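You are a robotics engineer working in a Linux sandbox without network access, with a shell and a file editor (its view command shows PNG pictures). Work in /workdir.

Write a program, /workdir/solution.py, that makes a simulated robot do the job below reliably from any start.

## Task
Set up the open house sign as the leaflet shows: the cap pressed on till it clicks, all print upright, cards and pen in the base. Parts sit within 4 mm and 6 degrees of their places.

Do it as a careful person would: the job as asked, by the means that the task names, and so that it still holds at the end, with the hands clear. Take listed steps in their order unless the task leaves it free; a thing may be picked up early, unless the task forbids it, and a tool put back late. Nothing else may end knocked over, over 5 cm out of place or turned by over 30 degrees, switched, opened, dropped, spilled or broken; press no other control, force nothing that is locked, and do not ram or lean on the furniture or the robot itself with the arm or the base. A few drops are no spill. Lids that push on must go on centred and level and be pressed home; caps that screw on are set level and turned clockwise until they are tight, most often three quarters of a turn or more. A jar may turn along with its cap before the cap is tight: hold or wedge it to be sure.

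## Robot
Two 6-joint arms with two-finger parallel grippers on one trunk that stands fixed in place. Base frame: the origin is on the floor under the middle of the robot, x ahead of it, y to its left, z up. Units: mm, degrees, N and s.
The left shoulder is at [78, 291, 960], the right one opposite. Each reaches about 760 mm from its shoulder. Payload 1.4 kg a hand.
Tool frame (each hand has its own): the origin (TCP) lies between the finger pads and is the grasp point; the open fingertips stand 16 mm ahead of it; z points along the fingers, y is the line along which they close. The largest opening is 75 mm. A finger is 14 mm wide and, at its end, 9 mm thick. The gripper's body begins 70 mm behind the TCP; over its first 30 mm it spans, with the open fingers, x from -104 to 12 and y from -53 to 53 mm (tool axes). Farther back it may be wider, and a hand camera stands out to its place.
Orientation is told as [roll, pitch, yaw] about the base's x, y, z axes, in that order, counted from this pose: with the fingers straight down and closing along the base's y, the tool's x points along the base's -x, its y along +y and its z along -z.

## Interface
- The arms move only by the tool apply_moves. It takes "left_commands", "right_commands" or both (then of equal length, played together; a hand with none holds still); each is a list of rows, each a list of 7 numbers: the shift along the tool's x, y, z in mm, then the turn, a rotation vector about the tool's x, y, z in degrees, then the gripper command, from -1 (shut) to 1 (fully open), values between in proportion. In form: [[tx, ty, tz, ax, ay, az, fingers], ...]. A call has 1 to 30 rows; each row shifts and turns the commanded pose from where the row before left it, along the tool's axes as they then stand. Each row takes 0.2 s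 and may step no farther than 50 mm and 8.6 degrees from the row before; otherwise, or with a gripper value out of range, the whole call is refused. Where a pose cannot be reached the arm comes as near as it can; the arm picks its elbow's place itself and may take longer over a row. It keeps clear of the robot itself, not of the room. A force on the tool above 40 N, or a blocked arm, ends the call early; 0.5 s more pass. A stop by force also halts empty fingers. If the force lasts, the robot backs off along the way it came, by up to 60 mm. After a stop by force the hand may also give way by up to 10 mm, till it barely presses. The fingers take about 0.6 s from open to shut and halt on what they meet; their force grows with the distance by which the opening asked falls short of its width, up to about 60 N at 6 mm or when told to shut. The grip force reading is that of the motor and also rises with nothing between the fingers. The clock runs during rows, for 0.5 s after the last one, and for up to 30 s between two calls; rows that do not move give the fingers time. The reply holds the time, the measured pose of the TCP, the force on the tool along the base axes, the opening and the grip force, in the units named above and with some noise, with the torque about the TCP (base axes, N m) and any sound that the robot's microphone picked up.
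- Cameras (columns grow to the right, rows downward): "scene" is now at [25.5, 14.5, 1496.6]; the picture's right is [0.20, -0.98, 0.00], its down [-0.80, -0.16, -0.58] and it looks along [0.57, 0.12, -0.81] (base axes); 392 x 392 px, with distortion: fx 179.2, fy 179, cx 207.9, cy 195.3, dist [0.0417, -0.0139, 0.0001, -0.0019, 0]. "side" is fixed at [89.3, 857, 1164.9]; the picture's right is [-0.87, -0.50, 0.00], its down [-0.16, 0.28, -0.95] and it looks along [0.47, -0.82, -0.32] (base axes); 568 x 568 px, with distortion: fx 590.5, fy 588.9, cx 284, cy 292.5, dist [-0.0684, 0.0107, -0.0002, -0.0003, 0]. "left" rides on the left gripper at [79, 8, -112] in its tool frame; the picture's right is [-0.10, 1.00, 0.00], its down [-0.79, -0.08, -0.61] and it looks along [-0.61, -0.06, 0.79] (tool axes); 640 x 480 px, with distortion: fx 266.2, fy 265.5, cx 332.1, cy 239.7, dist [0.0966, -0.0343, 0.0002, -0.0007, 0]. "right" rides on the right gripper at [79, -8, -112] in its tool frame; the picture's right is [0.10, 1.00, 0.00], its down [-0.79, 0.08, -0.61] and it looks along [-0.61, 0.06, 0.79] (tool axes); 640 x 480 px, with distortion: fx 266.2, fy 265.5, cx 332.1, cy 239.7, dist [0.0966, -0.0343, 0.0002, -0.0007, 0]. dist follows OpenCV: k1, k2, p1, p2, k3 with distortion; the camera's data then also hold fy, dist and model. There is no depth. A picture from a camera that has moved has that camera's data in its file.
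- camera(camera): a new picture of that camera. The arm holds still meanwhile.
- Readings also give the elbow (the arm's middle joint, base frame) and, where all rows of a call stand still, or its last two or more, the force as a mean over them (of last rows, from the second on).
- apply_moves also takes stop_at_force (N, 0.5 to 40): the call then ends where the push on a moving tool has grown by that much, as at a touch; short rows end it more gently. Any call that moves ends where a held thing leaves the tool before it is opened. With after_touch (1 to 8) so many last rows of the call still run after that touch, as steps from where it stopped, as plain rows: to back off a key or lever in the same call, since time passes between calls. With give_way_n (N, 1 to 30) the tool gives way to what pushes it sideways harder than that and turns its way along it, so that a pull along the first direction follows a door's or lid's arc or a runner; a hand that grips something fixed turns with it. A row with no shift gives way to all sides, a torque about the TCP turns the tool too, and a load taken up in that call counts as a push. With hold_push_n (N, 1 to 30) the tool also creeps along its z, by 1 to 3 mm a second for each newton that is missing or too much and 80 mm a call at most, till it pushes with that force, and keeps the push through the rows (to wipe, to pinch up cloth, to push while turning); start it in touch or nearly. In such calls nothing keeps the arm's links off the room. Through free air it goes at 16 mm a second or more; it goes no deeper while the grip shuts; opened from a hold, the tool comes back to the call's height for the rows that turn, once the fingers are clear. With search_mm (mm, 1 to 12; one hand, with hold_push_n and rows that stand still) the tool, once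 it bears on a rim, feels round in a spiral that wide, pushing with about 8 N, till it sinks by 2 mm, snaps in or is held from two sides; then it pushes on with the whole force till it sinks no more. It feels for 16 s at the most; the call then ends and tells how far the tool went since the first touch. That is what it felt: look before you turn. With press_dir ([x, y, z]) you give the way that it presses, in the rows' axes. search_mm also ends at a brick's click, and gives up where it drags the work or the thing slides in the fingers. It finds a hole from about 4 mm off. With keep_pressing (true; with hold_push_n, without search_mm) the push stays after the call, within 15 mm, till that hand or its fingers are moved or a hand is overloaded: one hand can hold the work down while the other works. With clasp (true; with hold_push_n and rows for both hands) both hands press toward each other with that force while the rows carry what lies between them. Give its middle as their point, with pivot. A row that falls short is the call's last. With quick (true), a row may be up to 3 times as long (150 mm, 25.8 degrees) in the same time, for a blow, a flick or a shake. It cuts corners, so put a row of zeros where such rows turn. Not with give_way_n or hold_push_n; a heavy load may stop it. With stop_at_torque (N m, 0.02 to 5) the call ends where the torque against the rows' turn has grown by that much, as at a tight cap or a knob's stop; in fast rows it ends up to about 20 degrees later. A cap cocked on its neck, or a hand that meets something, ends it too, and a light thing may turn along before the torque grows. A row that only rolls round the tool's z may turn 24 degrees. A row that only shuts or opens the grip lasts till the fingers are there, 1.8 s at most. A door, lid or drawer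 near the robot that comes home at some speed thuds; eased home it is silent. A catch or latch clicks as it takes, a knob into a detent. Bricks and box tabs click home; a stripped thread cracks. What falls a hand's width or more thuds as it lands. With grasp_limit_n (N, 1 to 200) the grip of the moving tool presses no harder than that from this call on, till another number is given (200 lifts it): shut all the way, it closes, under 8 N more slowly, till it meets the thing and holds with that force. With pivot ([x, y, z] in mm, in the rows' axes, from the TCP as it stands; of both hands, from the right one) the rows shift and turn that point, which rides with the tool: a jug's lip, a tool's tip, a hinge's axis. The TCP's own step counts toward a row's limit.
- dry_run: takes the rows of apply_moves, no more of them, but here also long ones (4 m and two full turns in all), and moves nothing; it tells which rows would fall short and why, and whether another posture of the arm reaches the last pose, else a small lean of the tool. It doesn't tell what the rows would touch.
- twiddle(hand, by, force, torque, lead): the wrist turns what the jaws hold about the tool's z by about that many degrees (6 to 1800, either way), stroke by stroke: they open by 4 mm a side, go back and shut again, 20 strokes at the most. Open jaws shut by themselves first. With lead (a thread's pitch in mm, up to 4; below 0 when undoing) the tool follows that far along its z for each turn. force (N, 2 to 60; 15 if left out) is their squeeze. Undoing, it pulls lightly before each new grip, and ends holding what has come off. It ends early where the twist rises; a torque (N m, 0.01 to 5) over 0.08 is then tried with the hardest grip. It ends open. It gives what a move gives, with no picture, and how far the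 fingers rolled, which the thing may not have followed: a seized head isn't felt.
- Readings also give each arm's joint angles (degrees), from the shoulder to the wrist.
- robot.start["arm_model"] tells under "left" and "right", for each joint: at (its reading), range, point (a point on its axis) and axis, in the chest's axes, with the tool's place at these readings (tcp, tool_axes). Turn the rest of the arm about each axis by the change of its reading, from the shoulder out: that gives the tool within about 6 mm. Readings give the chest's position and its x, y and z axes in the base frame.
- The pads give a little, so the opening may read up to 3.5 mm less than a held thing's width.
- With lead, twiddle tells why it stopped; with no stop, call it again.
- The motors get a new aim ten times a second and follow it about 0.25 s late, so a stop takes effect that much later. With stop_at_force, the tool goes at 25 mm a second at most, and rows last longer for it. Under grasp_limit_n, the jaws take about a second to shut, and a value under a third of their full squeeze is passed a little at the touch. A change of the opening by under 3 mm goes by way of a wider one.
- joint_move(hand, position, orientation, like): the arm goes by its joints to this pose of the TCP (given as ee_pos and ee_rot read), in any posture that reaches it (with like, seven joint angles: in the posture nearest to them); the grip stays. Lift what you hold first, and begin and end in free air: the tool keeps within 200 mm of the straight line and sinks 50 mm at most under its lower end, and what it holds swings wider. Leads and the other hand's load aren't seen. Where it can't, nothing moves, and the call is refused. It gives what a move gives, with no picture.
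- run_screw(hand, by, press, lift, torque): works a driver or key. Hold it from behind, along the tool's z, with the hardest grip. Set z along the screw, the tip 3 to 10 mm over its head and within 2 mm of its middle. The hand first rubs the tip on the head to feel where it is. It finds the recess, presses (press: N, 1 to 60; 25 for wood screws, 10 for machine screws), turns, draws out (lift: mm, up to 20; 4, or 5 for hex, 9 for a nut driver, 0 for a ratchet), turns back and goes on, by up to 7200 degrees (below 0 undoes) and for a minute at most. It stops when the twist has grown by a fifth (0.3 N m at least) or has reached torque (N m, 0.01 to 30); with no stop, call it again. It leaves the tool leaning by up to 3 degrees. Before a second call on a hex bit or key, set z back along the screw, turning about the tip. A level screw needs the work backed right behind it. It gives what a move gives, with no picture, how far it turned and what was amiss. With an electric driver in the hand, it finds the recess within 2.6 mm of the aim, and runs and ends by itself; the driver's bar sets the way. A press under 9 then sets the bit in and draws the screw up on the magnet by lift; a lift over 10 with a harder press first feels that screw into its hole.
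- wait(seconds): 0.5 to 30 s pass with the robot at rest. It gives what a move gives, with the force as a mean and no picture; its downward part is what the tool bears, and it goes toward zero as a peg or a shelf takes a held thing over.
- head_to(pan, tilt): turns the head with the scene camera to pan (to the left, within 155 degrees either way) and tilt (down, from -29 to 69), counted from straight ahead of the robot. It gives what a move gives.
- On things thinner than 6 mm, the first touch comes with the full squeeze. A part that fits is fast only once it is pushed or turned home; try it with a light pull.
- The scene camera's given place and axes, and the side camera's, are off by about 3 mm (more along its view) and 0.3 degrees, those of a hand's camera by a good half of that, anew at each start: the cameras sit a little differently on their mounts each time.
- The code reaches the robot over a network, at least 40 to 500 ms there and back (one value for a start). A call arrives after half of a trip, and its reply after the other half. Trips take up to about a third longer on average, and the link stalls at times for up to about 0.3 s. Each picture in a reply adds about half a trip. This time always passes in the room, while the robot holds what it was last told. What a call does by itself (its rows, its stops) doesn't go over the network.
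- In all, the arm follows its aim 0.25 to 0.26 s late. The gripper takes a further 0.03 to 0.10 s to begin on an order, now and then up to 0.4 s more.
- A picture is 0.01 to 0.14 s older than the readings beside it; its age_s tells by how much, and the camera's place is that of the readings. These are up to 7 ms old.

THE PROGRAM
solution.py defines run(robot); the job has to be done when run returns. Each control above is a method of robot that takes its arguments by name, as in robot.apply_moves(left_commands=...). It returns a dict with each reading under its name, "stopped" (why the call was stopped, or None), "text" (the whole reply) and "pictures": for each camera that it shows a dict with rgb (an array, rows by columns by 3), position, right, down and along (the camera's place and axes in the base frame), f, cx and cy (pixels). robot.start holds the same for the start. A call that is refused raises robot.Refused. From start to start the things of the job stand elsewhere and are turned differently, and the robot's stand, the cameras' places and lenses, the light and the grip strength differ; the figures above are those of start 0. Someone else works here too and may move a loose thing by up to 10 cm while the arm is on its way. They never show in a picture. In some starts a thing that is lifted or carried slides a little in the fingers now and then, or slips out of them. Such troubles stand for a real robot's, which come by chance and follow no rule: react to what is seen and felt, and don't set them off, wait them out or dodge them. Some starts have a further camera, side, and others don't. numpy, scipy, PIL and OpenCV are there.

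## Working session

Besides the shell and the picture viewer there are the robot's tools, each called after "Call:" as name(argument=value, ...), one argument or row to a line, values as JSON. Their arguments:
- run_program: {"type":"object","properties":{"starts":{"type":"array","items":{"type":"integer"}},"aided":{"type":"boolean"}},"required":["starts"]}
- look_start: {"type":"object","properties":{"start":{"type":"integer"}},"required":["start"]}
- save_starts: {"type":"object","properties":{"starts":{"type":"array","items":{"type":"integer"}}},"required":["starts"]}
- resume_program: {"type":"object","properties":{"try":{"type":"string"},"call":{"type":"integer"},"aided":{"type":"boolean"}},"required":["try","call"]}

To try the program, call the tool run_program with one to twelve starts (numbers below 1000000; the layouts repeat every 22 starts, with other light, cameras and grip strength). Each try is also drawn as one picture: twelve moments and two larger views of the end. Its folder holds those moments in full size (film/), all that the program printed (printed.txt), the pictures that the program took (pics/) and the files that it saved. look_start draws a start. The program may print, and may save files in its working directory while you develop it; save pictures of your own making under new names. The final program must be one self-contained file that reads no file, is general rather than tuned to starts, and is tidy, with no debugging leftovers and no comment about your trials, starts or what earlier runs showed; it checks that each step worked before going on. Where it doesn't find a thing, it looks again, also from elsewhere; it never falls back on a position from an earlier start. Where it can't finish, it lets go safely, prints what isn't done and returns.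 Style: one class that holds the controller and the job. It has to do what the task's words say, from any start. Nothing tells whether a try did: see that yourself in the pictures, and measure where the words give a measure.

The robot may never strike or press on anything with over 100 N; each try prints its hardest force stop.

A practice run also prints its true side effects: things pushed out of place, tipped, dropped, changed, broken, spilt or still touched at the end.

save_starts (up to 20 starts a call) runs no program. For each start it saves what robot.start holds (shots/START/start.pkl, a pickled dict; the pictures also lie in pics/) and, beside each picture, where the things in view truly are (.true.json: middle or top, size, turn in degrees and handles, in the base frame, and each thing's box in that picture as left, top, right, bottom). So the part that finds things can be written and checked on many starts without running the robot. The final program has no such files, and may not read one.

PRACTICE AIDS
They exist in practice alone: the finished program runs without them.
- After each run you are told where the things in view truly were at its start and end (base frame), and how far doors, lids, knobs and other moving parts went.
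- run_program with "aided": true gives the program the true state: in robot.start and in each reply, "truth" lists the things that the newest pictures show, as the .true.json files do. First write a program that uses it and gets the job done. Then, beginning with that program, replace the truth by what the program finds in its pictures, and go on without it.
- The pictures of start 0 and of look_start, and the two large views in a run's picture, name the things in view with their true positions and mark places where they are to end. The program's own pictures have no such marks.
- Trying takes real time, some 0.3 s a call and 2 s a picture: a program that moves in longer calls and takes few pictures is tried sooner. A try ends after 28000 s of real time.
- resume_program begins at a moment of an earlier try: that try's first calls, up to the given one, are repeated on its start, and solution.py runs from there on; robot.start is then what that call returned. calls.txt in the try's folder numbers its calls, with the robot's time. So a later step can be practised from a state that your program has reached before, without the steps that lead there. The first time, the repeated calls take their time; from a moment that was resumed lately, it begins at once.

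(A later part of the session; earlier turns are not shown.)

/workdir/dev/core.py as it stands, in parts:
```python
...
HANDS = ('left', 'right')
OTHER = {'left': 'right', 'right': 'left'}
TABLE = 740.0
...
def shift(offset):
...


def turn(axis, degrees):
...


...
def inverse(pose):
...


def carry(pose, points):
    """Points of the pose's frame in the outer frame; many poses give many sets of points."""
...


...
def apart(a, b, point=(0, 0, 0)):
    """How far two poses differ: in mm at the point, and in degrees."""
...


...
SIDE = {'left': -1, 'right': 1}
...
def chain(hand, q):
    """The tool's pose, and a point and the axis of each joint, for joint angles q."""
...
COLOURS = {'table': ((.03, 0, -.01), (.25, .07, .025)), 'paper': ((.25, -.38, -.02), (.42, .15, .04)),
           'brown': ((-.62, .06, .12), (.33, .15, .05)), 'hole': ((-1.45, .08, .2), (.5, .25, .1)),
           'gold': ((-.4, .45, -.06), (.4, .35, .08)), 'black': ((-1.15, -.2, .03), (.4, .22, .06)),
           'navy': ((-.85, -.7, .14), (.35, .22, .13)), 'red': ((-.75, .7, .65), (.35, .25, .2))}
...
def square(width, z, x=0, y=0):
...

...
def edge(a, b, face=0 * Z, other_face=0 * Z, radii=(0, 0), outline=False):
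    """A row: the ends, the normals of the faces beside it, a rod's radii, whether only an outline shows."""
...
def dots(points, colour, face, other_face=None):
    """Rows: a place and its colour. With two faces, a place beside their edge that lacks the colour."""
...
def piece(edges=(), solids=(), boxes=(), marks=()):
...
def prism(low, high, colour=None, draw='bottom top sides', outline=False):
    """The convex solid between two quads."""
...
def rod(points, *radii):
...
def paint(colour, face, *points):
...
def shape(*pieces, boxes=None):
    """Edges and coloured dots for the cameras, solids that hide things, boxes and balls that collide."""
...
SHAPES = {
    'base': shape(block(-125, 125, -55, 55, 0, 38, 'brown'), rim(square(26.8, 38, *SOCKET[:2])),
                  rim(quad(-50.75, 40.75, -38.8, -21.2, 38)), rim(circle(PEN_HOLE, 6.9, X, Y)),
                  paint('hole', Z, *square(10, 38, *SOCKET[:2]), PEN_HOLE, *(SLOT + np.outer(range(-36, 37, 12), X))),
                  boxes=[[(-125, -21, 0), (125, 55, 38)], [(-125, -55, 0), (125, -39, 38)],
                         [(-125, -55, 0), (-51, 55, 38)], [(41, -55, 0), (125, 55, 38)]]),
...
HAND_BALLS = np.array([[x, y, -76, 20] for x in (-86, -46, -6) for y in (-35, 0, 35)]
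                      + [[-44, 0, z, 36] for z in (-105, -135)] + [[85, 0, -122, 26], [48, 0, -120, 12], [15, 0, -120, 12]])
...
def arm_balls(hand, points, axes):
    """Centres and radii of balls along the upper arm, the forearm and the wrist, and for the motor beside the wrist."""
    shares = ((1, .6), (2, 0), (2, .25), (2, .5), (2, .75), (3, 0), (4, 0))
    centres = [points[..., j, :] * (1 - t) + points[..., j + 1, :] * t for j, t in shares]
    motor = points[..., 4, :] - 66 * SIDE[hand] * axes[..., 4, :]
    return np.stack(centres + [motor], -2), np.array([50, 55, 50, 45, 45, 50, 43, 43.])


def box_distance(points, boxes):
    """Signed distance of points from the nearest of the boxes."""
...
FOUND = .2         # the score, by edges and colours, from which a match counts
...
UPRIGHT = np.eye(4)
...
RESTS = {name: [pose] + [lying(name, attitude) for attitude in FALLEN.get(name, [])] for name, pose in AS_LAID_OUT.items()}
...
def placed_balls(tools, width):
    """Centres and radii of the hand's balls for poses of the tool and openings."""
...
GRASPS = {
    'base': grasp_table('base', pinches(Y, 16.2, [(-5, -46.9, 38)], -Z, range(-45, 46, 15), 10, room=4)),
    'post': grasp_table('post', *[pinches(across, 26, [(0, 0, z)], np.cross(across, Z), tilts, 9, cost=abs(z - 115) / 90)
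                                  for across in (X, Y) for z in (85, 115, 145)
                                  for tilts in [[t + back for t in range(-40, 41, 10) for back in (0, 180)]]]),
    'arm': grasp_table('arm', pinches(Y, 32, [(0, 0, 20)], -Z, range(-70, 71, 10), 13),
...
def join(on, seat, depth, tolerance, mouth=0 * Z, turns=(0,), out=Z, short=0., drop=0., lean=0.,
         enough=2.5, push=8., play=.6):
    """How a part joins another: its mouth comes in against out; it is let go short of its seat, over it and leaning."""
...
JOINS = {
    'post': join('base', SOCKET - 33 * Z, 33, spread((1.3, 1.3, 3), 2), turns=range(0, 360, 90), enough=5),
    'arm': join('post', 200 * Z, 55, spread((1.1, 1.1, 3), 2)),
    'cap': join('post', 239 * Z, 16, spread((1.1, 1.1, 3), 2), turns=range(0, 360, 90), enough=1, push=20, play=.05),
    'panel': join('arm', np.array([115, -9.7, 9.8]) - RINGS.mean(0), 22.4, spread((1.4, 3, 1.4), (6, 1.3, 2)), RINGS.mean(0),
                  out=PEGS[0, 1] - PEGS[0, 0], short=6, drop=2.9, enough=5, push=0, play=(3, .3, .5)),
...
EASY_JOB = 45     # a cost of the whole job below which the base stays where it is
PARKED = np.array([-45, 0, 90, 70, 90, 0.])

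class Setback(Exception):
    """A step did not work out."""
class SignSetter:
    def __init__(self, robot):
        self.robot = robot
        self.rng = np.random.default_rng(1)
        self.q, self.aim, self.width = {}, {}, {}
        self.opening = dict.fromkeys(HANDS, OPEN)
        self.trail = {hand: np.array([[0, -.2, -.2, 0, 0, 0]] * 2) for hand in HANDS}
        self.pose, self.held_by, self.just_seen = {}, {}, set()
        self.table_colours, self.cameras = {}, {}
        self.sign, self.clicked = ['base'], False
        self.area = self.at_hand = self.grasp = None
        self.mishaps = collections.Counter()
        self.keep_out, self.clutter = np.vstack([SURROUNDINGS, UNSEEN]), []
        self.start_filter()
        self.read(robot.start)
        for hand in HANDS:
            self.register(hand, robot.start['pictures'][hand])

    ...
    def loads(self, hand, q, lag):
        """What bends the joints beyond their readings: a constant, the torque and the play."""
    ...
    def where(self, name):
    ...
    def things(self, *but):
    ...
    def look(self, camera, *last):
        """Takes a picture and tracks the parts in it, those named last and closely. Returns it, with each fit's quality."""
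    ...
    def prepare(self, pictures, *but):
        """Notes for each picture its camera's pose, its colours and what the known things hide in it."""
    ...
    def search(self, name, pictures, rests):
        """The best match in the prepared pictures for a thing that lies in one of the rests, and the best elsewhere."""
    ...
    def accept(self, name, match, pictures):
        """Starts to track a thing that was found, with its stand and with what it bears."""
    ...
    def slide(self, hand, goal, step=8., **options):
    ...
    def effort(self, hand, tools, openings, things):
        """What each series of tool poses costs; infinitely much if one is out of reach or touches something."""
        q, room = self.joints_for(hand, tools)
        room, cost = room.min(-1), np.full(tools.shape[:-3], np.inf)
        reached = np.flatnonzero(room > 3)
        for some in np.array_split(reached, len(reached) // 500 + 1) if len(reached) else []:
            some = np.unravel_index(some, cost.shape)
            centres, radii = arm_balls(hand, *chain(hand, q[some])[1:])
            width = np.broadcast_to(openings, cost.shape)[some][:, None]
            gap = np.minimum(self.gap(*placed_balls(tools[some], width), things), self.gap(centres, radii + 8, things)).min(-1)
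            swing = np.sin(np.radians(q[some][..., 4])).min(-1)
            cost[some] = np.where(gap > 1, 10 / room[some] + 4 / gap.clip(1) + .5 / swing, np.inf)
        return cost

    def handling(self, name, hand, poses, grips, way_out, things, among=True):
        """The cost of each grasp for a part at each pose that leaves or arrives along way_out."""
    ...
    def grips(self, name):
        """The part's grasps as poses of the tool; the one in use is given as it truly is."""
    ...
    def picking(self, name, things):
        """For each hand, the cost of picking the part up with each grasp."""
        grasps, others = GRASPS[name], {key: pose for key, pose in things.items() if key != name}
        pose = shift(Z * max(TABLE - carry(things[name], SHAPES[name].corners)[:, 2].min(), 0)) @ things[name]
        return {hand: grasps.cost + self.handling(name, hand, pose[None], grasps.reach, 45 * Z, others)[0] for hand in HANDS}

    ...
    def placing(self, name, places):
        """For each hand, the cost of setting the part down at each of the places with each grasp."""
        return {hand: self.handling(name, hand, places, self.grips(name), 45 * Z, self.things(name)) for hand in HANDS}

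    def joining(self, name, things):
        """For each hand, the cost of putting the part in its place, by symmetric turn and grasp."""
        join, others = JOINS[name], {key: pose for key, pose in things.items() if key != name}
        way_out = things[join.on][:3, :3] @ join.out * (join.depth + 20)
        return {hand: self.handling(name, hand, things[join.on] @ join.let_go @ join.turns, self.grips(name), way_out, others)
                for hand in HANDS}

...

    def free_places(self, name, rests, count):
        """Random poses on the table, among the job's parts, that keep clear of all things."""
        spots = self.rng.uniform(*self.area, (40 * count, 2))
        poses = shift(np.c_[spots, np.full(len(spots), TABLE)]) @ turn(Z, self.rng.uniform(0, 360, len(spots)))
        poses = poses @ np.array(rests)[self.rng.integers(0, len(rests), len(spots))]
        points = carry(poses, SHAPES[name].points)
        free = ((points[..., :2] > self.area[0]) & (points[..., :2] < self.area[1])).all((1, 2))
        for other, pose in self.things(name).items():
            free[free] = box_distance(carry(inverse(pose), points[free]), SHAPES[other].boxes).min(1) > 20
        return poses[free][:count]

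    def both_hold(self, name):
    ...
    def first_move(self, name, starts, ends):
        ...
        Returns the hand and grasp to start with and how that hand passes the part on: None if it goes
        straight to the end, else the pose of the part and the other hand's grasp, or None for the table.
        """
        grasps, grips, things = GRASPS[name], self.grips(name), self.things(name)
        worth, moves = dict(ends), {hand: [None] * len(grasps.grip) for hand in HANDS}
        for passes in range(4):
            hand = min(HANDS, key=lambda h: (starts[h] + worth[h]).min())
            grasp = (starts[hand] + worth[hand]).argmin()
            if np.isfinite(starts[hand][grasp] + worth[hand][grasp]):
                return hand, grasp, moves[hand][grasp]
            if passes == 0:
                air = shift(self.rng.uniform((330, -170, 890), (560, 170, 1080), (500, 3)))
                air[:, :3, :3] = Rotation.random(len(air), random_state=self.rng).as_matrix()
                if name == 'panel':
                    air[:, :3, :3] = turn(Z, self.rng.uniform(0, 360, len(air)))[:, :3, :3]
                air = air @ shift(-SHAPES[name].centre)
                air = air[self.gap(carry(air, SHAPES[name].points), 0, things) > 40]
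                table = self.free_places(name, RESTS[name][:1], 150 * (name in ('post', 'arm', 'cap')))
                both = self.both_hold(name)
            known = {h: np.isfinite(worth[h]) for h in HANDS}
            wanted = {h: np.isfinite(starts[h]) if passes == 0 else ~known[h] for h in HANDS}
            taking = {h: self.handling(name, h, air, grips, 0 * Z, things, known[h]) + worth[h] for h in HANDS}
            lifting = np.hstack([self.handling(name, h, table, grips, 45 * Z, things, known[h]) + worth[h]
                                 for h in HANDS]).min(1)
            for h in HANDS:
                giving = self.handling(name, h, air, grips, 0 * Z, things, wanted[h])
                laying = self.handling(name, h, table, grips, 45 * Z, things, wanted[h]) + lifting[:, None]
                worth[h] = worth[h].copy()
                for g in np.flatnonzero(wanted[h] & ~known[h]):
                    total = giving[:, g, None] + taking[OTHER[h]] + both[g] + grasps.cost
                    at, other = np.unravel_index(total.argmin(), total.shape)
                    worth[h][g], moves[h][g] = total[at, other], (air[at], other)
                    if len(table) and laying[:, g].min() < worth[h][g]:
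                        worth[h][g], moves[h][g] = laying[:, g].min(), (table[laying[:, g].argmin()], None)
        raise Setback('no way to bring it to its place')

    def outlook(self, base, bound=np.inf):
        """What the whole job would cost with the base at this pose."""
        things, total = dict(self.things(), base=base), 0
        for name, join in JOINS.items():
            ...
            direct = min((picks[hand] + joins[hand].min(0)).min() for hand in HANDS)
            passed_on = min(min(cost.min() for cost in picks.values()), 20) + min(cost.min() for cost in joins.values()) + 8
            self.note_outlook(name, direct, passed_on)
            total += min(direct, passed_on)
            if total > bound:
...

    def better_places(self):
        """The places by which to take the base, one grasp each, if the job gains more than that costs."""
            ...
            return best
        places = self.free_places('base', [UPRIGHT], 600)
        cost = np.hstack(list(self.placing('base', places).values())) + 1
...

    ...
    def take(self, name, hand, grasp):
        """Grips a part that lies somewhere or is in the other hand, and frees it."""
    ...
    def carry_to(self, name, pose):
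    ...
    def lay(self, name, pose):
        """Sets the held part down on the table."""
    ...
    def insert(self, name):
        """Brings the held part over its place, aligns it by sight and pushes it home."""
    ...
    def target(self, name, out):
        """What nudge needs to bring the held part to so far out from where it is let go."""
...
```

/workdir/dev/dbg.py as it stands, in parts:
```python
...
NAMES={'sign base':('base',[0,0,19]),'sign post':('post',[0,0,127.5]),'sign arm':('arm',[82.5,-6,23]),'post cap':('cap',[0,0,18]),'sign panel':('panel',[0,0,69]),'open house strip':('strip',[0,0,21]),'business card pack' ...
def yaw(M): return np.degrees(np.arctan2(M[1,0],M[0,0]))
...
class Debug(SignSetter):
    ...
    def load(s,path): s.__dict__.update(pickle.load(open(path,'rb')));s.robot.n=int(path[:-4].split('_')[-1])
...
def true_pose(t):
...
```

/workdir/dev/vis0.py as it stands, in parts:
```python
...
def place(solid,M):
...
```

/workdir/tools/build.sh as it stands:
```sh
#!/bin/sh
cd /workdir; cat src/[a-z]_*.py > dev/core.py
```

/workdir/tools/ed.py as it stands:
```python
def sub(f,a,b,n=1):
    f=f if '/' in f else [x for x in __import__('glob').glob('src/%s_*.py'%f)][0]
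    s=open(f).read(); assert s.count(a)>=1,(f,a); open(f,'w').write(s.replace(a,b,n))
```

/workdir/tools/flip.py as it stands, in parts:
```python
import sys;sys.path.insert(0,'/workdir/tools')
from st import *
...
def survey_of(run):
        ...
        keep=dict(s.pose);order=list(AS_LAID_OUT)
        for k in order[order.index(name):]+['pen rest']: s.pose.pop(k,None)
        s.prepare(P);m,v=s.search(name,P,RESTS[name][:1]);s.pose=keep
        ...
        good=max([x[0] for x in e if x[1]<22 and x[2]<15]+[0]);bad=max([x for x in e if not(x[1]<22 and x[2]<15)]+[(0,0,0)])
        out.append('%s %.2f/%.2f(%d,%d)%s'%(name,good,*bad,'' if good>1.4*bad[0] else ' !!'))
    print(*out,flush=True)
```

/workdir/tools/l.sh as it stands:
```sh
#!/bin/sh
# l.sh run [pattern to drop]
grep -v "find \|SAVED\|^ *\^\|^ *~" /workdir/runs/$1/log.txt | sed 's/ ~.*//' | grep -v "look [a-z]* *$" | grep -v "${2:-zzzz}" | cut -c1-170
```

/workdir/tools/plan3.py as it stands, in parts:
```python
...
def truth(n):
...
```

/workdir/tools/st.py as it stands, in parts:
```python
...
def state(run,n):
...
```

View /workdir/view/a.png

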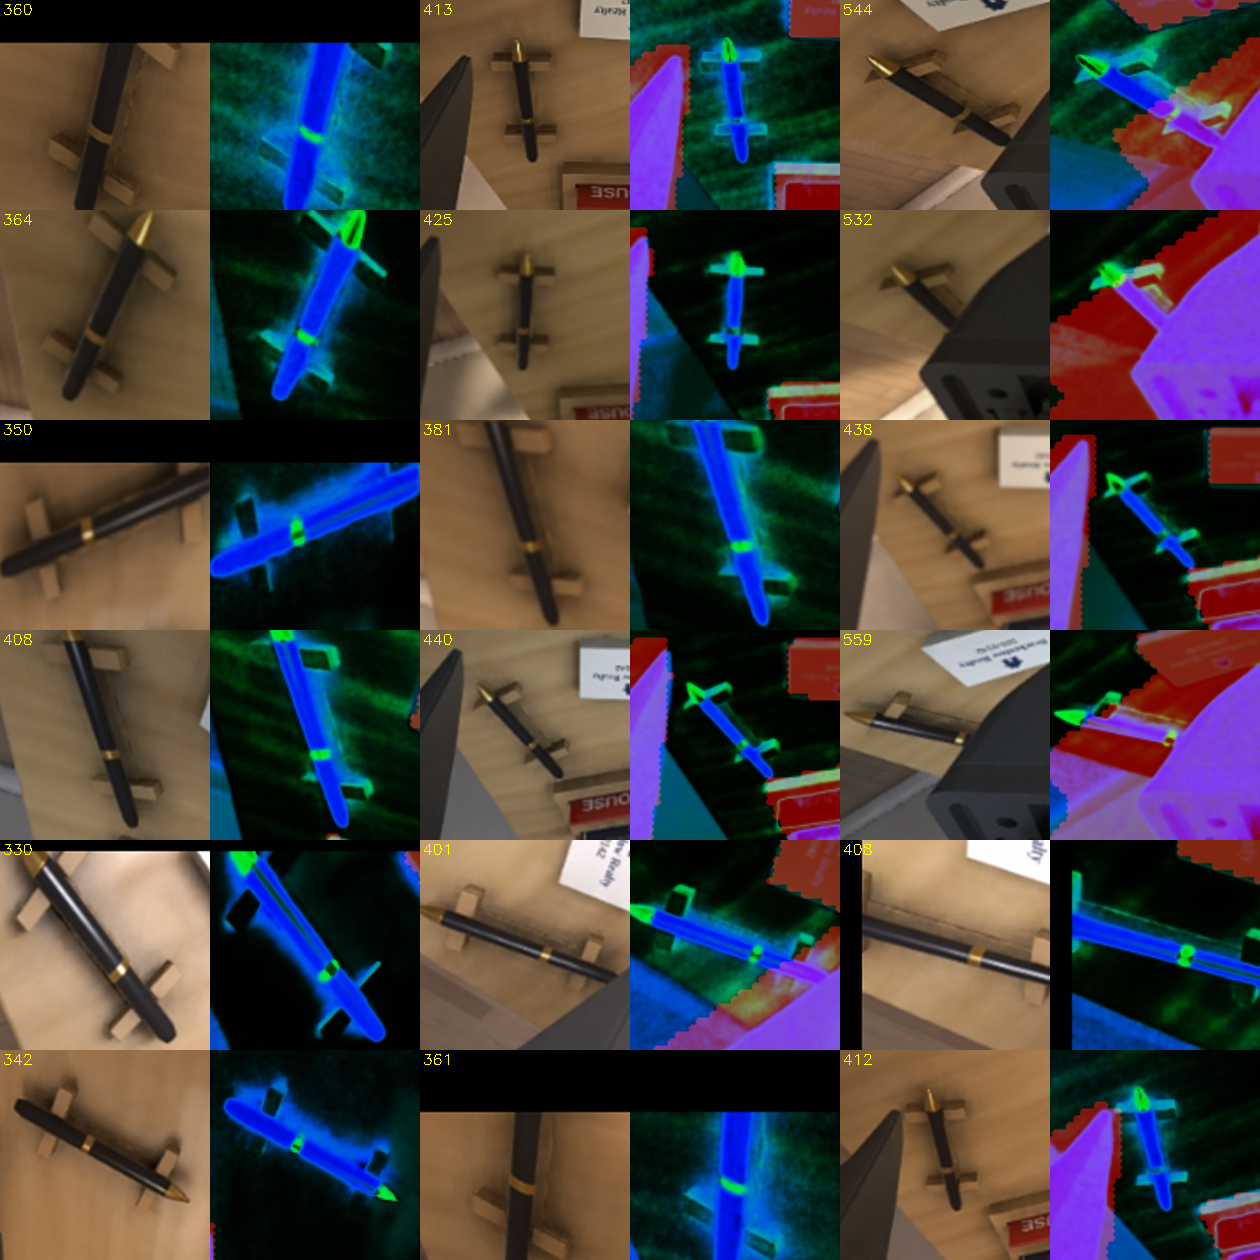

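```bash
cd /workdir; cat > /tmp/b.py <<'E'
import sys;sys.path.insert(0,'/workdir/tools')
from flip import *
import core
def pen(band,beside):
    ring=lambda z:piece(edge(z * Z + 5.4 * v - 2.5 * u, z * Z + 5.4 * v + 2.5 * u, v, v) for u, v in ((X, Y), (X, -Y), (Y, X), (Y, -X)))
    P=[rod([Z, 9 * Z], 1.2, 4), rod([9 * Z, 18 * Z], 4, 5.75), rod([18 * Z, 127 * Z], 5.75), rod([128 * Z, 133 * Z], 5.3, 2.8),ring(18)]
    if band: P+=[ring(77.5),ring(83.3)]
    P+=[prism(square(9, 19), square(9, 132), None, ''), prism(square(2, 0), square(9, 19), None, ''),
        paint('gold', -Y, (0, -3, 9), (0, -4, 12), (0, -4.5, 15),(0,-4.6,80.5)),
        paint('black',-Y,*[(x,-4.6,z) for x in (-2.5,2.5) for z in (25,40,55,70,91,103,115,126)]),
        piece(marks=dots([(x,0,z) for x in (-beside,beside) for z in (10,45,65,85,125)]+[(0,0,z) for z in (-10,-4,140,146)],'black',-Y,Y))]
    return shape(*P)
V={'old':(SHAPES['pen'],COLOURS['black'])}
B=((-1.25,-.3,.03),(.35,.18,.06))
V['oldB']=(SHAPES['pen'],B);V['dots']=(pen(0,15),COLOURS['black']);V['dotsB']=(pen(0,15),B);V['bandB']=(pen(1,15),B)
for run in sys.argv[1:]:
    s,P=survey_of(run);T={NAMES[k][0]:true_pose(t)[1] for k,t in truth(int(run.split('start')[1])%22).items() if k in NAMES};out=[run[4:]];name='pen'
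    s.pose.pop('pen');s.pose.pop('pen rest',None)
    for k,(m,c) in V.items():
        SHAPES['pen']=m;COLOURS['black']=c
        for p in P: p.pop('maps',None)
        C=[];s.note_find=lambda n,c:C.extend(c)
        s.prepare(P);m,v=s.search(name,P,RESTS[name][:1])
        e=[(c.score,*apart(c.pose,T[name],SHAPES[name].centre)) for c in C]
        good=max([x[0] for x in e if x[1]<22 and x[2]<15]+[0]);bad=max([x for x in e if not(x[1]<22 and x[2]<15)]+[(0,0,0)])
        out.append('%s %.2f/%.2f(%d,%d)%s'%(k,good,*bad,'' if good>1.4*bad[0] else '!!'))
    print(*out,flush=True)
E
(python /tmp/b.py 021_start14 022_start10{0,1,2,3,4,5,6,7} > /tmp/f1 2>&1 & python /tmp/b.py 022_start109 022_start11{0,1} 024_start8 025_start0 025_start6 026_start9 027_start115 027_start119 > /tmp/f2 2>&1; wait); cat /tmp/f1 /tmp/f2
```

```text
start14 old 0.35/0.19(19,179) oldB 0.34/0.18(18,179) dots 0.32/0.15(24,179) dotsB 0.31/0.15(21,179) bandB 0.33/0.10(24,179)
start100 old 0.00/0.03(1034,25)!! oldB 0.34/0.17(18,179) dots 0.17/0.11(17,179) dotsB 0.32/0.20(15,179) bandB 0.37/0.23(16,179)
start101 old 0.39/0.25(255,162) oldB 0.41/0.16(282,162) dots 0.47/0.25(11,179) dotsB 0.46/0.26(10,179) bandB 0.49/0.19(11,179)
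start102 old 0.45/0.17(20,179) oldB 0.50/0.20(20,179) dots 0.00/0.10(201,61)!! dotsB 0.56/0.19(22,179) bandB 0.52/0.39(16,179)!!
start103 old 0.40/0.29(13,179)!! oldB 0.51/0.28(21,179) dots 0.43/0.20(14,179) dotsB 0.52/0.30(24,179) bandB 0.45/0.24(15,179)
start104 old 0.28/0.12(28,179) oldB 0.33/0.15(20,179) dots 0.36/0.15(369,10) dotsB 0.39/0.19(14,179) bandB 0.42/0.15(14,179)
start105 old 0.45/0.19(6,179) oldB 0.48/0.19(5,179) dots 0.49/0.31(1,179) dotsB 0.52/0.22(11,179) bandB 0.52/0.21(6,179)
start106 old 0.21/0.21(356,12)!! oldB 0.23/0.15(16,178) dots 0.22/0.24(9,179)!! dotsB 0.26/0.22(9,179)!! bandB 0.29/0.12(13,179)
start107 old 0.29/0.12(22,179) oldB 0.31/0.12(23,179) dots 0.40/0.26(15,179) dotsB 0.39/0.26(15,179) bandB 0.43/0.13(18,179)
start109 old 0.51/0.21(14,179) oldB 0.55/0.23(14,179) dots 0.59/0.25(18,179) dotsB 0.61/0.28(14,179) bandB 0.55/0.22(15,179)
start110 old 0.39/0.13(11,179) oldB 0.43/0.16(11,179) dots 0.38/0.17(15,179) dotsB 0.44/0.18(9,179) bandB 0.48/0.15(9,179)
start111 old 0.46/0.24(18,179) oldB 0.51/0.24(19,179) dots 0.58/0.34(256,146) dotsB 0.51/0.32(10,179) bandB 0.58/0.37(23,179)
start8 old 0.43/0.17(329,58) oldB 0.54/0.18(16,179) dots 0.56/0.21(12,179) dotsB 0.55/0.30(10,179) bandB 0.56/0.17(14,179)
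start0 old 0.36/0.19(315,96) oldB 0.42/0.19(13,179) dots 0.41/0.14(14,179) dotsB 0.44/0.27(7,179) bandB 0.48/0.24(7,179)
start6 old 0.20/0.14(24,179) oldB 0.41/0.16(19,179) dots 0.38/0.25(12,179) dotsB 0.43/0.28(12,179) bandB 0.44/0.30(10,179)
start9 old 0.41/0.36(39,179)!! oldB 0.43/0.35(55,179)!! dots 0.54/0.31(19,179) dotsB 0.55/0.32(18,179) bandB 0.49/0.27(27,179)
start115 old 0.38/0.19(28,179) oldB 0.49/0.25(30,179) dots 0.58/0.28(28,179) dotsB 0.61/0.30(28,179) bandB 0.59/0.32(29,179)
start119 old 0.31/0.36(37,179)!! oldB 0.41/0.37(51,179)!! dots 0.42/0.24(13,179) dotsB 0.45/0.27(13,179) bandB 0.43/0.26(24,179)
```

```bash
cd /workdir; cat > /tmp/e.py <<'E'
import sys;sys.path.insert(0,'tools')
from ed import sub
sub('b',"'black': ((-1.15, -.2, .03), (.4, .22, .06))","'black': ((-1.25, -.3, .03), (.35, .18, .06))")
sub('b','''                 piece(edge(18 * Z + 5.4 * v - 2.5 * u, 18 * Z + 5.4 * v + 2.5 * u, v, v)
                       for u, v in ((X, Y), (X, -Y), (Y, X), (Y, -X))),
                 prism(square(9, 19), square(9, 132), 'black', ''), prism(square(2, 0), square(9, 19), None, ''),
                 paint('gold', -Y, (0, -3, 9), (0, -4, 12), (0, -4.5, 15))),''','''                 piece(edge(z * Z + 5.4 * v - 2.5 * u, z * Z + 5.4 * v + 2.5 * u, v, v)
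                       for u, v in ((X, Y), (X, -Y), (Y, X), (Y, -X)) for z in (18, 77.5, 83.3)),
                 prism(square(9, 19), square(9, 132), None, ''), prism(square(2, 0), square(9, 19), None, ''),
                 paint('gold', -Y, (0, -3, 9), (0, -4.6, 80.5), *[(x, -4.3, z) for x in (-2, 2) for z in (12, 15)]),
                 paint('black', -Y, *[(x, -4.6, z) for x in (-2.5, 2.5) for z in (25, 40, 55, 70, 91, 103, 115, 126)]),
                 piece(marks=dots([(x, 0, z) for x in (-15, 15) for z in (10, 45, 65, 85, 125)]
                                  + [(0, 0, z) for z in (-10, -4, 140, 146)], 'black', -Y, Y))),''')
sub('e','''        reach = np.linalg.norm(np.ptp(model.corners, axis=0)) / 2
        elsewhere = [c for c in candidates if apart(c.pose, candidates[0].pose, model.centre)[0] > reach]
''','''        limits = np.linalg.norm(np.ptp(model.corners, axis=0)) / 2, 90 if name in ('post', 'pen') else 180
        elsewhere = [c for c in candidates if np.greater(apart(c.pose, candidates[0].pose, model.centre), limits).any()]
''')
sub('e','''rests, and the best elsewhere."""''','''rests, and its best rival."""''')
sub('h','''                if match.score > max(FOUND * (1.4 - .2 * min(attempt, 3)), 1.4 * rival.score):''','''                if match.score > max(FOUND * (1.4 - .2 * min(attempt, 3)), (1.5 - .08 * attempt) * rival.score):''')
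E
python /tmp/e.py; sh tools/build.sh; cat > /tmp/a.py <<'E'
import sys;sys.path.insert(0,'/workdir/tools')
from st import *
for run in ['024_start8','025_start0','025_start6','026_start9','027_start115','027_start119']:
    R=[]
    for g in sorted(glob.glob('runs/%s/ov/*.pkl'%run),key=lambda g:int(os.path.basename(g)[:-4])):
        d=pickle.loads(pickle.load(open(g,'rb'))[0])
        if 'base' in d['pose'] and 'base' not in d['held_by']:
            B=d['pose']['base'];R.append((int(os.path.basename(g)[:-4]),np.degrees(np.arccos(B[2,2])),B[2,3]-740,d['at_hand']))
    A=np.array([r[1:3] for r in R]);print(run,np.percentile(A[:,0],[50,90,99,100]),np.percentile(A[:,1],[0,50,100]))
    if run=='027_start119': print(' '.join('%d:%.1f'%r[:2] for r in R if r[3] in('cards','pen')))
E
python /tmp/a.py; sh tools/l.sh 027_start119 push | sed -n '/INSERT cards/,/inserted cards/p' | head -34
```

```text
024_start8 [0.1 0.1 0.2 0.3] [-0.1  0.1  0.7]
025_start0 [0.  0.1 0.4 0.9] [-1.6  0.   0.6]
025_start6 [0.1 0.1 0.2 0.2] [-0.2 -0.   0.1]
026_start9 [0.1 0.2 0.6 0.7] [-0.7  0.   1.5]
027_start115 [0.3 1.  1.8 2.4] [-6.  -1.3  1.8]
027_start119 [ 0.1 15.7 16.3 19.4] [-0.2 -0.  17.4]
362:0.1 364:0.1 366:0.1 368:0.1 383:0.1 389:1.2 391:0.8 393:0.9 395:0.9 396:0.8 398:0.8 399:0.8 401:0.8 406:0.7 411:0.7 413:0.6 415:2.9 419:3.4 424:7.4 426:11.6 427:15.1 440:15.4 441:16.1 454:15.8 455:16.6 468:16.2 469:16.2 472:19.4 473:16.3 476:15.7 477:15.7 478:15.7 479:15.7 481:15.7 482:15.7 484:15.7 485:15.7 490:15.7 491:15.7 496:15.7 497:15.7 498:15.7 500:0.0 503:0.0 504:0.0 507:0.0 508:0.1 512:0.1 516:0.0 518:0.0 520:0.0 524:0.3 527:0.2 529:0.1 530:0.3 533:0.3 534:0.5 545:0.4 546:0.4 552:0.4 553:0.4 556:0.4 557:0.4 575:0.2 577:0.2
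[406] INSERT cards
[406] route left True None 4.0s
[408] route left True None 5.2s
[413] look left cards 1.00[-5.6  0.1 -0.1]
[414] watch right from [-97.5 -89.3 179.7] doubt 1.09
[415] look right base 0.73[-5.2  2.8 -0.7] cards 0.86[-5.3  3.3 -1.1]
[415]    offset 22.3 [-1.1 -7.9  0. ] [ 3.2 -1.  -0.6] doubt 0.73
[418] watch right from [-161.4  -81.   130.5] doubt 0.81
[419] look right base 0.82[-3.6  1.5 -1.1] cards 0.86[-4.4  2.6 -1.3]
[419]    offset 12.0 [0.7 0.3 0. ] [ 5.3 -0.5 -0.2] doubt 0.69
[423] watch right from [  -2.5 -191.    90.2] doubt 0.83
[424] look right base 0.67[-4.2  2.  -1.4] cards 0.93[-4.5  2.7 -1. ]
[424]    offset 10.3 [ 1.1 -0.3  0. ] [ 4.4 -0.   0.3] doubt 0.56
[426] look left base 0.69[-4.3  2.   0.2] cards 0.93[-5.   0.4  0.1]
[426]    offset 8.5 [ 4.5 -3.   0. ] [ 3.6 -0.4 -0.1] doubt 1.44
[427] look right base 0.69[-4.2  1.3 -0.4] cards 0.64[-4.8  0.4 -0.2]
[427]    offset 8.6 [ 3.8 -3.2  0. ] [ 3.9 -0.1 -0.3] doubt 0.44
[439] settle left 12 miss [-1.8  0.9 -0.  -1.2 -0.  -0.2]
[440] look left base 0.74[-5.2  1.6 -0.5] cards 0.93[-5.2  1.4 -0.4]
[440]    offset 7.9 [ 2.2 -0.9  0. ] [4.2 0.3 0.3] doubt 0.97
[441] look right base 0.66[-5.   1.4 -1. ] cards 0.69[-5.1  0.4 -0.7]
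[441]    offset 8.2 [ 1.9 -0.9  0. ] [3.9 0.1 0.3] doubt 0.36
[453] settle left 12 miss [-1.5  0.1  0.1 -1.2  0.1 -0.6]
[454] look left base 0.82[-4.8  1.7 -0.4] cards 1.00[-5.   0.8 -0.5]
[454]    offset 7.7 [ 1.9 -0.4  0. ] [4.4 0.1 0.7] doubt 0.95
[455] look right base 0.60[-4.8  1.6 -0.6] cards 0.62[-5.1  0.9 -0.6]
[455]    offset 8.0 [ 1.6 -0.3  0. ] [ 3.9 -0.1  0.7] doubt 0.33
[462] settle left 7 miss [-0.4 -0.1  0.  -1.2  0.4 -0.5]
[468] look left base 0.71[-6.9 -1.5 -2.6] cards 0.96[-5.5  1.3 -0.9]
[468]    offset 3.3 [-3.8  2.5  0. ] [ 0.9  0.  -0.2] doubt 1.14
[469] look right base 0.70[-5.4  2.4 -0.7] cards 0.65[-5.3  1.6 -0.7]
[469]    offset -0.4 [-0.   0.9  0. ] [ 4.2 -0.  -0.1] doubt 0.86
[470] grip left 32.0 -> 32.1 0.6
[472] look left cards 1.00[-3.   1.2  0. ]
```

```bash
cd /workdir; cat > /tmp/e.py <<'E'
import sys;sys.path.insert(0,'tools')
from ed import sub
sub('b','''    motor = points[..., 4, :] - 66 * SIDE[hand] * axes[..., 4, :]
    return np.stack(centres + [motor], -2), np.array([50, 55, 50, 45, 45, 50, 43, 43.])''','''    motor = points[..., 4, :] - 66 * SIDE[hand] * axes[..., 4, :]
    centres += [motor, .7 * motor + .3 * points[..., 3, :]]
    return np.stack(centres, -2), np.array([50, 55, 50, 45, 45, 50, 43, 43, 44.])''')
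sub('f','''            centres, radii = arm_balls(hand, *chain(hand, q[some])[1:])
            width = np.broadcast_to(openings, cost.shape)[some][:, None]
            gap = np.minimum(self.gap(*placed_balls(tools[some], width), things), self.gap(centres, radii + 8, things)).min(-1)
            swing = np.sin(np.radians(q[some][..., 4])).min(-1)
            cost[some] = np.where(gap > 1, 10 / room[some] + 4 / gap.clip(1) + .5 / swing, np.inf)
''','''            centres, radii = placed_balls(tools[some], np.broadcast_to(openings, cost.shape)[some][:, None])
            fingers, body = [self.gap(centres[..., balls, :], radii[balls], things).min(-1)
                             for balls in (slice(-len(HAND_BALLS)), slice(-len(HAND_BALLS), None))]
            body = np.minimum(body, self.gap(*arm_balls(hand, *chain(hand, q[some])[1:]), things).min(-1) - 5).clip(1)
            swing = np.sin(np.radians(q[some][..., 4])).min(-1)
            cost[some] = np.where((fingers > 1) & (body > 2),
                                  10 / (room[some] - 2) + 4 / fingers.clip(1) + 25 / body + .5 / swing, np.inf)
''')
sub('f','''        return {hand: grasps.cost + self.handling(name, hand, pose[None], grasps.reach, 45 * Z, others)[0] for hand in HANDS}''',
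'''        return {hand: self.handling(name, hand, pose[None], grasps.reach, 45 * Z, others)[0] + grasps.cost + self.blame[name, hand]
                for hand in HANDS}''')
sub('f','''        return {hand: self.handling(name, hand, things[join.on] @ join.let_go @ join.turns, self.grips(name), way_out, others)
                for hand in HANDS}''','''        poses = things[join.on] @ join.let_go @ join.turns
        return {hand: self.handling(name, hand, poses, self.grips(name), way_out, others) + self.blame[name, hand] for hand in HANDS}''')
sub('f','''        return {hand: self.handling(name, hand, places, self.grips(name), 45 * Z, self.things(name)) for hand in HANDS}''',
'''        return {hand: self.handling(name, hand, places, self.grips(name), 45 * Z, self.things(name))
                + 40 / self.room_round(name, places)[:, None] for hand in HANDS}''')
sub('f','''    def free_places(self, name, rests, count):
        """Random poses on the table, among the job's parts, that keep clear of all things."""
        spots = self.rng.uniform(*self.area, (40 * count, 2))
        poses = shift(np.c_[spots, np.full(len(spots), TABLE)]) @ turn(Z, self.rng.uniform(0, 360, len(spots)))
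        poses = poses @ np.array(rests)[self.rng.integers(0, len(rests), len(spots))]
        points = carry(poses, SHAPES[name].points)
        free = ((points[..., :2] > self.area[0]) & (points[..., :2] < self.area[1])).all((1, 2))
        for other, pose in self.things(name).items():
            free[free] = box_distance(carry(inverse(pose), points[free]), SHAPES[other].boxes).min(1) > 20
        return poses[free][:count]
''','''    def room_round(self, name, poses):
        """How far a part at each of these poses is from the other things; a wider berth is given to those that stand."""
        room = np.full(len(poses), np.inf)
        for other, pose in self.things(name).items():
            points = carry(inverse(pose) @ poses[room > 0], SHAPES[name].points)
            berth = 0 if other in ('post', 'arm', 'cap', 'cards') and other not in self.sign else 12
            room[room > 0] = np.minimum(room[room > 0], box_distance(points, SHAPES[other].boxes).min(1, initial=np.inf) - berth)
        return room

    def free_places(self, name, rests, count, room=20):
        """Random poses on the table, among the job's parts, with this much room round them."""
        spots = self.rng.uniform(*self.area, (50 * count, 2))
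        poses = shift(np.c_[spots, np.full(len(spots), TABLE)]) @ turn(Z, self.rng.uniform(0, 360, len(spots)))
        poses = poses @ np.array(rests)[self.rng.integers(0, len(rests), len(spots))]
        corners = carry(poses, SHAPES[name].corners)[..., :2]
        poses = poses[((corners > self.area[0] - 20 + room) & (corners < self.area[1] + 20 - room)).all((1, 2))]
        return poses[self.room_round(name, poses) > room][:count]
''')
sub('f',"self.free_places('base', [UPRIGHT], 600)","self.free_places('base', [UPRIGHT], 700, 6)")
sub('f','''            if np.isfinite(starts[hand][grasp] + worth[hand][grasp]):
                return''','''            if starts[hand][grasp] + worth[hand][grasp] < (2 * BLAME if passes == 0 else np.inf):
                return''')
sub('f',"known = {h: np.isfinite(worth[h]) for h in HANDS}","known = {h: np.isfinite(worth[h]) & (self.blame[name, h] < 2 * BLAME) for h in HANDS}")
sub('f','''                    worth[h][g], moves[h][g] = total[at, other], (air[at], other)
''','''                    if total[at, other] < worth[h][g]:
                        worth[h][g], moves[h][g] = total[at, other], (air[at], other)
''')
sub('f','''            passed_on = min(min(cost.min() for cost in picks.values()), 20) + min(cost.min() for cost in joins.values()) + 8
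''','''            passed_on = min(np.min(list(picks.values())), 20) + np.min(np.array(list(joins.values()))[..., GRASPS[name].cost < 3]) + 8
''')
sub('d',"PARKED =","BLAME = 16        # what a grasp costs more for each time that it came to nothing\nPARKED =")
sub('e',"self.area = self.at_hand = self.grasp = None\n","self.area = self.at_hand = self.grasp = self.on_trial = None\n        self.blame = {(name, hand): 0 * grasps.cost for name, grasps in GRASPS.items() for hand in HANDS}\n")
E
python /tmp/e.py; sh tools/build.sh; cat tools/balls.py; python tools/balls.py 027_start119 | tail -3
```

```text
import sys;sys.path.insert(0,'/workdir/tools')
from st import *
def draw(s,p,hand):
    im=p['rgb'][...,::-1].copy();im=cv2.convertScaleAbs(255*(im/255.)**.6);L=s.lens(p);tool,pts,ax=s.true_chain(hand)
    c1,r1=placed_balls(tool,s.width[hand]);c2,r2=arm_balls(hand,pts,ax);C=np.vstack([c1,c2]);R=np.r_[r1,r2];m=np.zeros(im.shape[:2],np.uint8)
    for c,r in zip(C,R):
        v=c-L[:3,3];d=np.linalg.norm(v)
        if v@L[:3,2]<r+5: continue
        F=frame(c-v/d*r*r/d,v,X+.1*Y);a=np.arange(24)*np.pi/12;ring=carry(F,np.c_[np.cos(a),np.sin(a),0*a]*r*np.sqrt(1-r*r/d/d))
        cv2.fillPoly(m,[np.int32(project(p,L,ring).clip(-2000,2000))],1)
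    e=m-cv2.erode(m,np.ones((3,3)));im[e>0]=(0,255,0)
    return im[::-1,::-1].copy() if p['camera']!='scene' else im
if __name__=='__main__':
    good=[]
    for run in sys.argv[1:]:
        for f in sorted(glob.glob('/workdir/runs/%s/ov/*.pkl'%run))[10::2]:
            n=int(f.split('/')[-1][:-4]);b,p=pickle.load(open(f,'rb'))
            if p['camera']=='scene': continue
            s=SignSetter(Record(start=START));s.__dict__.update(pickle.loads(b));h=OTHER[p['camera']];p['rgb']=np.zeros((480,640,3))
            tool,pts,_=s.true_chain(h);L=s.lens(p);u=project(p,L,pts[[3,4]]);d=np.linalg.norm(pts[4]-L[:3,3])
            if inside_picture(p,u,30).all() and (pts[4]-L[:3,3])@L[:3,2]>100 and d<420 and not hidden(L[:3,3],pts[[3,4]],s.blinds(*s.pose)[(0 if p['camera']=='left' else 5):][:5]).any():
                v=carry(inverse(tool),L[:3,3])-carry(inverse(tool),pts[4]);good.append((run,n,h,d,unit(v)))
    pick=[min(good,key=lambda g:g[3])]
    while len(pick)<min(9,len(good)): pick.append(min(good,key=lambda g:max(g[4]@q[4] for q in pick)+g[3]/1500))
    T=[]
    for run,n,h,d,v in pick:
        s,p=at(run,n);im=draw(s,p,h);tool,pts,_=s.true_chain(h);u=(639,479)-project(p,s.lens(p),pts[4]*.7+tool[:3,3]*.3);k=d/300
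        M=np.array([[k*1.5,0,213-u[0]*k*1.5],[0,k*1.5,213-u[1]*k*1.5]]);im=cv2.warpAffine(im,M,(426,426),flags=cv2.INTER_CUBIC)
        cv2.putText(im,'%s %d %s %s'%(run[-3:],n,h,v.round(1)),(4,16),0,.5,(0,255,255),1);T.append(im)
    while len(T)%3:T.append(T[0]*0)
    cv2.imwrite('/workdir/view/a.png',np.vstack([np.hstack(T[i:i+3]) for i in range(0,len(T),3)]))
```

View /workdir/view/a.png

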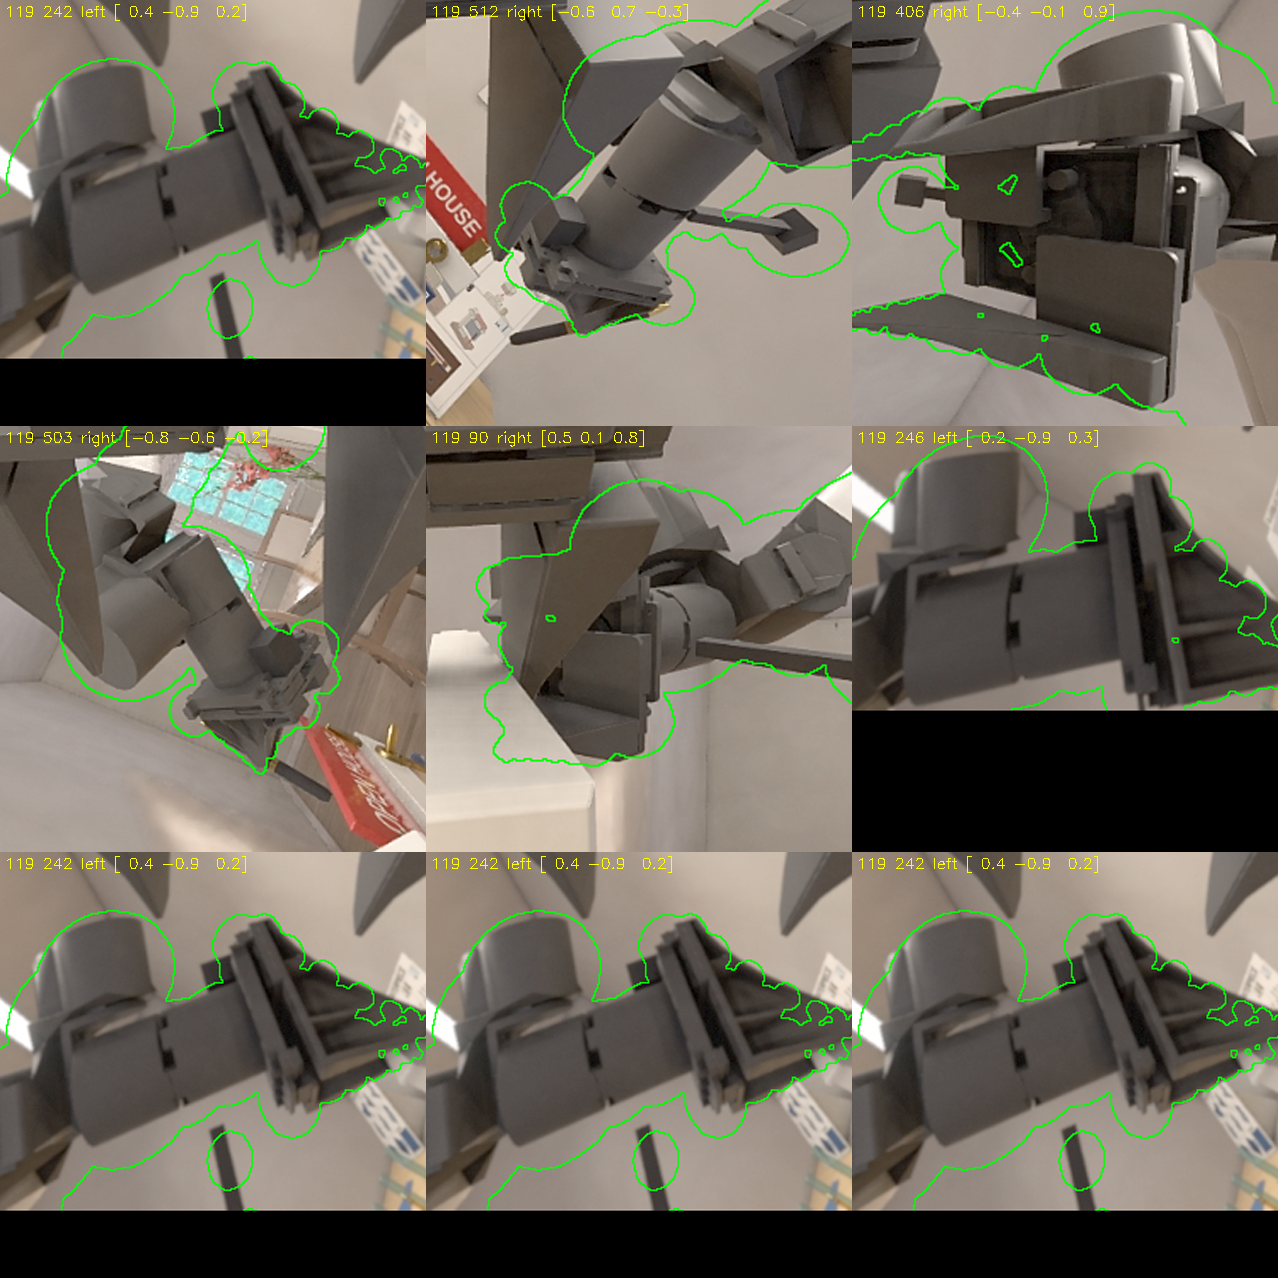

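```bash
cd /workdir; cat > /tmp/e.py <<'E'
import sys;sys.path.insert(0,'tools')
from ed import sub
sub('e',"self.area = self.at_hand = self.grasp = self.on_trial = None","self.area = self.at_hand = self.grasp = None")
sub('g','''            if name not in self.held_by:
                self.take(name, hand, grasp)
            elif move is None:
                return self.insert(name)
            elif move[1] is None:
                self.lay(name, move[0])
            else:
                self.carry_to(name, move[0])
                self.take(name, OTHER[hand], move[1])
''','''            try:
                if name not in self.held_by:
                    self.take(name, hand, grasp)
                elif move is None:
                    return self.insert(name)
                elif move[1] is None:
                    self.lay(name, move[0])
                else:
                    self.carry_to(name, move[0])
                    self.take(name, OTHER[hand], move[1])
            except Setback:
                self.blame[name, hand][grasp] += BLAME
                raise
''')
sub('g','''            self.look(helper, join.on, name)
            doubt =''','''            self.compare(name, helper)
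            doubt =''')
sub('g','''                self.look(hand, join.on, name)
                self.look(helper, join.on, name)
                target''','''                self.compare(name, hand, helper)
                target''')
sub('g','''            self.look(hand, join.on, name)
            self.look(helper, join.on, name)
            along''','''            self.compare(name, hand, helper)
            along''')
sub('g','''    def check(self, name):''','''    def compare(self, name, *cameras):
        """Looks at the held part and at its place. If the sign leans, the arm is pushing it, and draws back."""
        hand, join = self.held_by[name], JOINS[name]
        for camera in cameras:
            self.look(camera, join.on, name)
        if self.where(join.on)[2, 2] < np.cos(np.radians(5.5)):
            self.blame[name, hand][self.grasp] += BLAME
            free = self.target(name, join.depth + 20)[0]
            self.accept('base', Record(pose=self.pose['base'], rest=UPRIGHT), [])
            self.slide(hand, free, 4, learn=False)
            self.slide(hand, free @ shift(-30 * Z), 4)
            raise Setback('the sign leans')

    def check(self, name):''')
E
python /tmp/e.py; sh tools/build.sh; cat > /tmp/a.py <<'E'
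import sys;sys.path.insert(0,'/workdir/tools')
from st import *
s=state('027_start119',int(glob.glob('runs/027_start119/state_took_cards*')[-1][:-4].split('_')[-1]));s.just_seen=set()
print(glob.glob('runs/027_start119/state_took_cards*'),s.grasp,s.held_by)
print({h:[(i,round(x,1)) for i,x in enumerate(c.min(0)) if np.isfinite(x)] for h,c in s.joining('cards',s.things('cards')).items()})
s=state('027_start115',25);s.just_seen=set()
for k in range(2):
  t=time.time();print([(p[:2,3],yaw(p),s.outlook(p)) for p in s.better_places()],time.time()-t)
E
python /tmp/a.py; (python tools/plan3.py 0 1 2 3 4 5 6 7 8 9 10 > /tmp/p1 2>&1 & python tools/plan3.py 11 12 13 14 15 16 17 18 19 20 21 > /tmp/p2 2>&1 &) ; sleep 420; cat /tmp/p1 /tmp/p2
```

```text
['runs/027_start119/state_took_cards_383.pkl', 'runs/027_start119/state_took_cards_406.pkl'] 22 {'cards': 'left'}
{'left': [], 'right': []}
[(array([558. , 168.8]), np.float64(-88.55678810943039), np.float64(inf)), (array([546. , 182.8]), np.float64(-9.290616232623163), np.float64(56.05849704323828))] 31.389615297317505
[(array([577.7, 162.1]), np.float64(-92.02231668643304), np.float64(inf)), (array([542.6, 170.4]), np.float64(-10.247603044995842), np.float64(55.715314357591275))] 29.495076179504395
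0 [569. 104.] -88 inf -l1> [521.  12.] -10 60  (31s) pos l21Hr158 arm l6 cap l47 pan r5 str l18 car r16Hl24 pen r5 (8s)
1 [447. 206.] 17 50 (51s) pos l9 arm l8 cap l30 pan r7 str l25 car r7Hl60 pen r5 (2s)
2 [394. 176.] -6 50 (50s) pos l25Hr158 arm l8 cap l21 pan r19 str l161 car r7Hl64 pen r5 (9s)
3 [517. 172.] 175 77 -l7> [507. 100.] -120 inf  -l2> [523. 135.] -21 45  (48s) pos l40 arm l8 cap l45 pan r7 str l16 car r5Hl60 pen r5 (2s)
4 [427. 219.] -177 72 -l7> [327. 284.] -95 74  -l4> [389. 266.] -8 49  (55s) pos l28Hr162 arm l8 cap l21 pan r9 str l24 car r7Hl60 pen r5 (11s)
5 [571. 182.] -149 inf -l7> [573. 165.] -91 inf  -l2> [541. 160.] -26 52  (36s) pos l25Hr162 arm l10 cap l19 pan r7 str l17 car r14Hl24 pen r23 (7s)
6 [555.  35.] 57 inf (2s) pos FAIL arm FAIL cap l30 pan FAIL str r64Hl230Hr8 car FAIL pen FAIL (57s)
7 [414. 217.] 54 inf -l2> [412. 228.] -46 51  (41s) pos l9 arm l8 cap l19 pan r19 str l27 car r7Hl64 pen r25 (1s)
11 [432. 212.] -147 63 (52s) pos l44 arm l14Tl22 cap l21 pan l5 str r204 car l7Hr71 pen r13Hl94 (6s)
12 [537.  47.] -89 inf -l1> [471.  57.] -21 58  (59s) pos l21Hr158 arm l10 cap l45 pan r17 str r192Hl24 car r5Hl60 pen r25 (20s)
13 [490. 204.] 33 inf -l1> [515. 255.] -9 57  (31s) pos l61Hr166 arm l8 cap l32 pan r9 str l16 car r19Hl40 pen r13Hl94 (10s)
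14 [531. 176.] -23 65 (39s) pos l61Hr162 arm l15Tl8 cap l45 pan r7 str r204Hl16 car r3Hl60 pen r5 (14s)
15 [420. 218.] -146 56 (55s) pos l40 arm l10Tl21 cap l32 pan l5 str r204 car l2Hr71 pen l22 (2s)
16 [450. 149.] -12 48 (42s) pos l21Hr158 arm l8 cap l32 pan r7 str l16 car r5Hl60 pen r23 (6s)
17 [568.  58.] -83 inf -l1> [401.  28.] -81 47  (54s) pos l9 arm l6 cap l21 pan r15 str r136 car FAIL pen r5 (6s)
```

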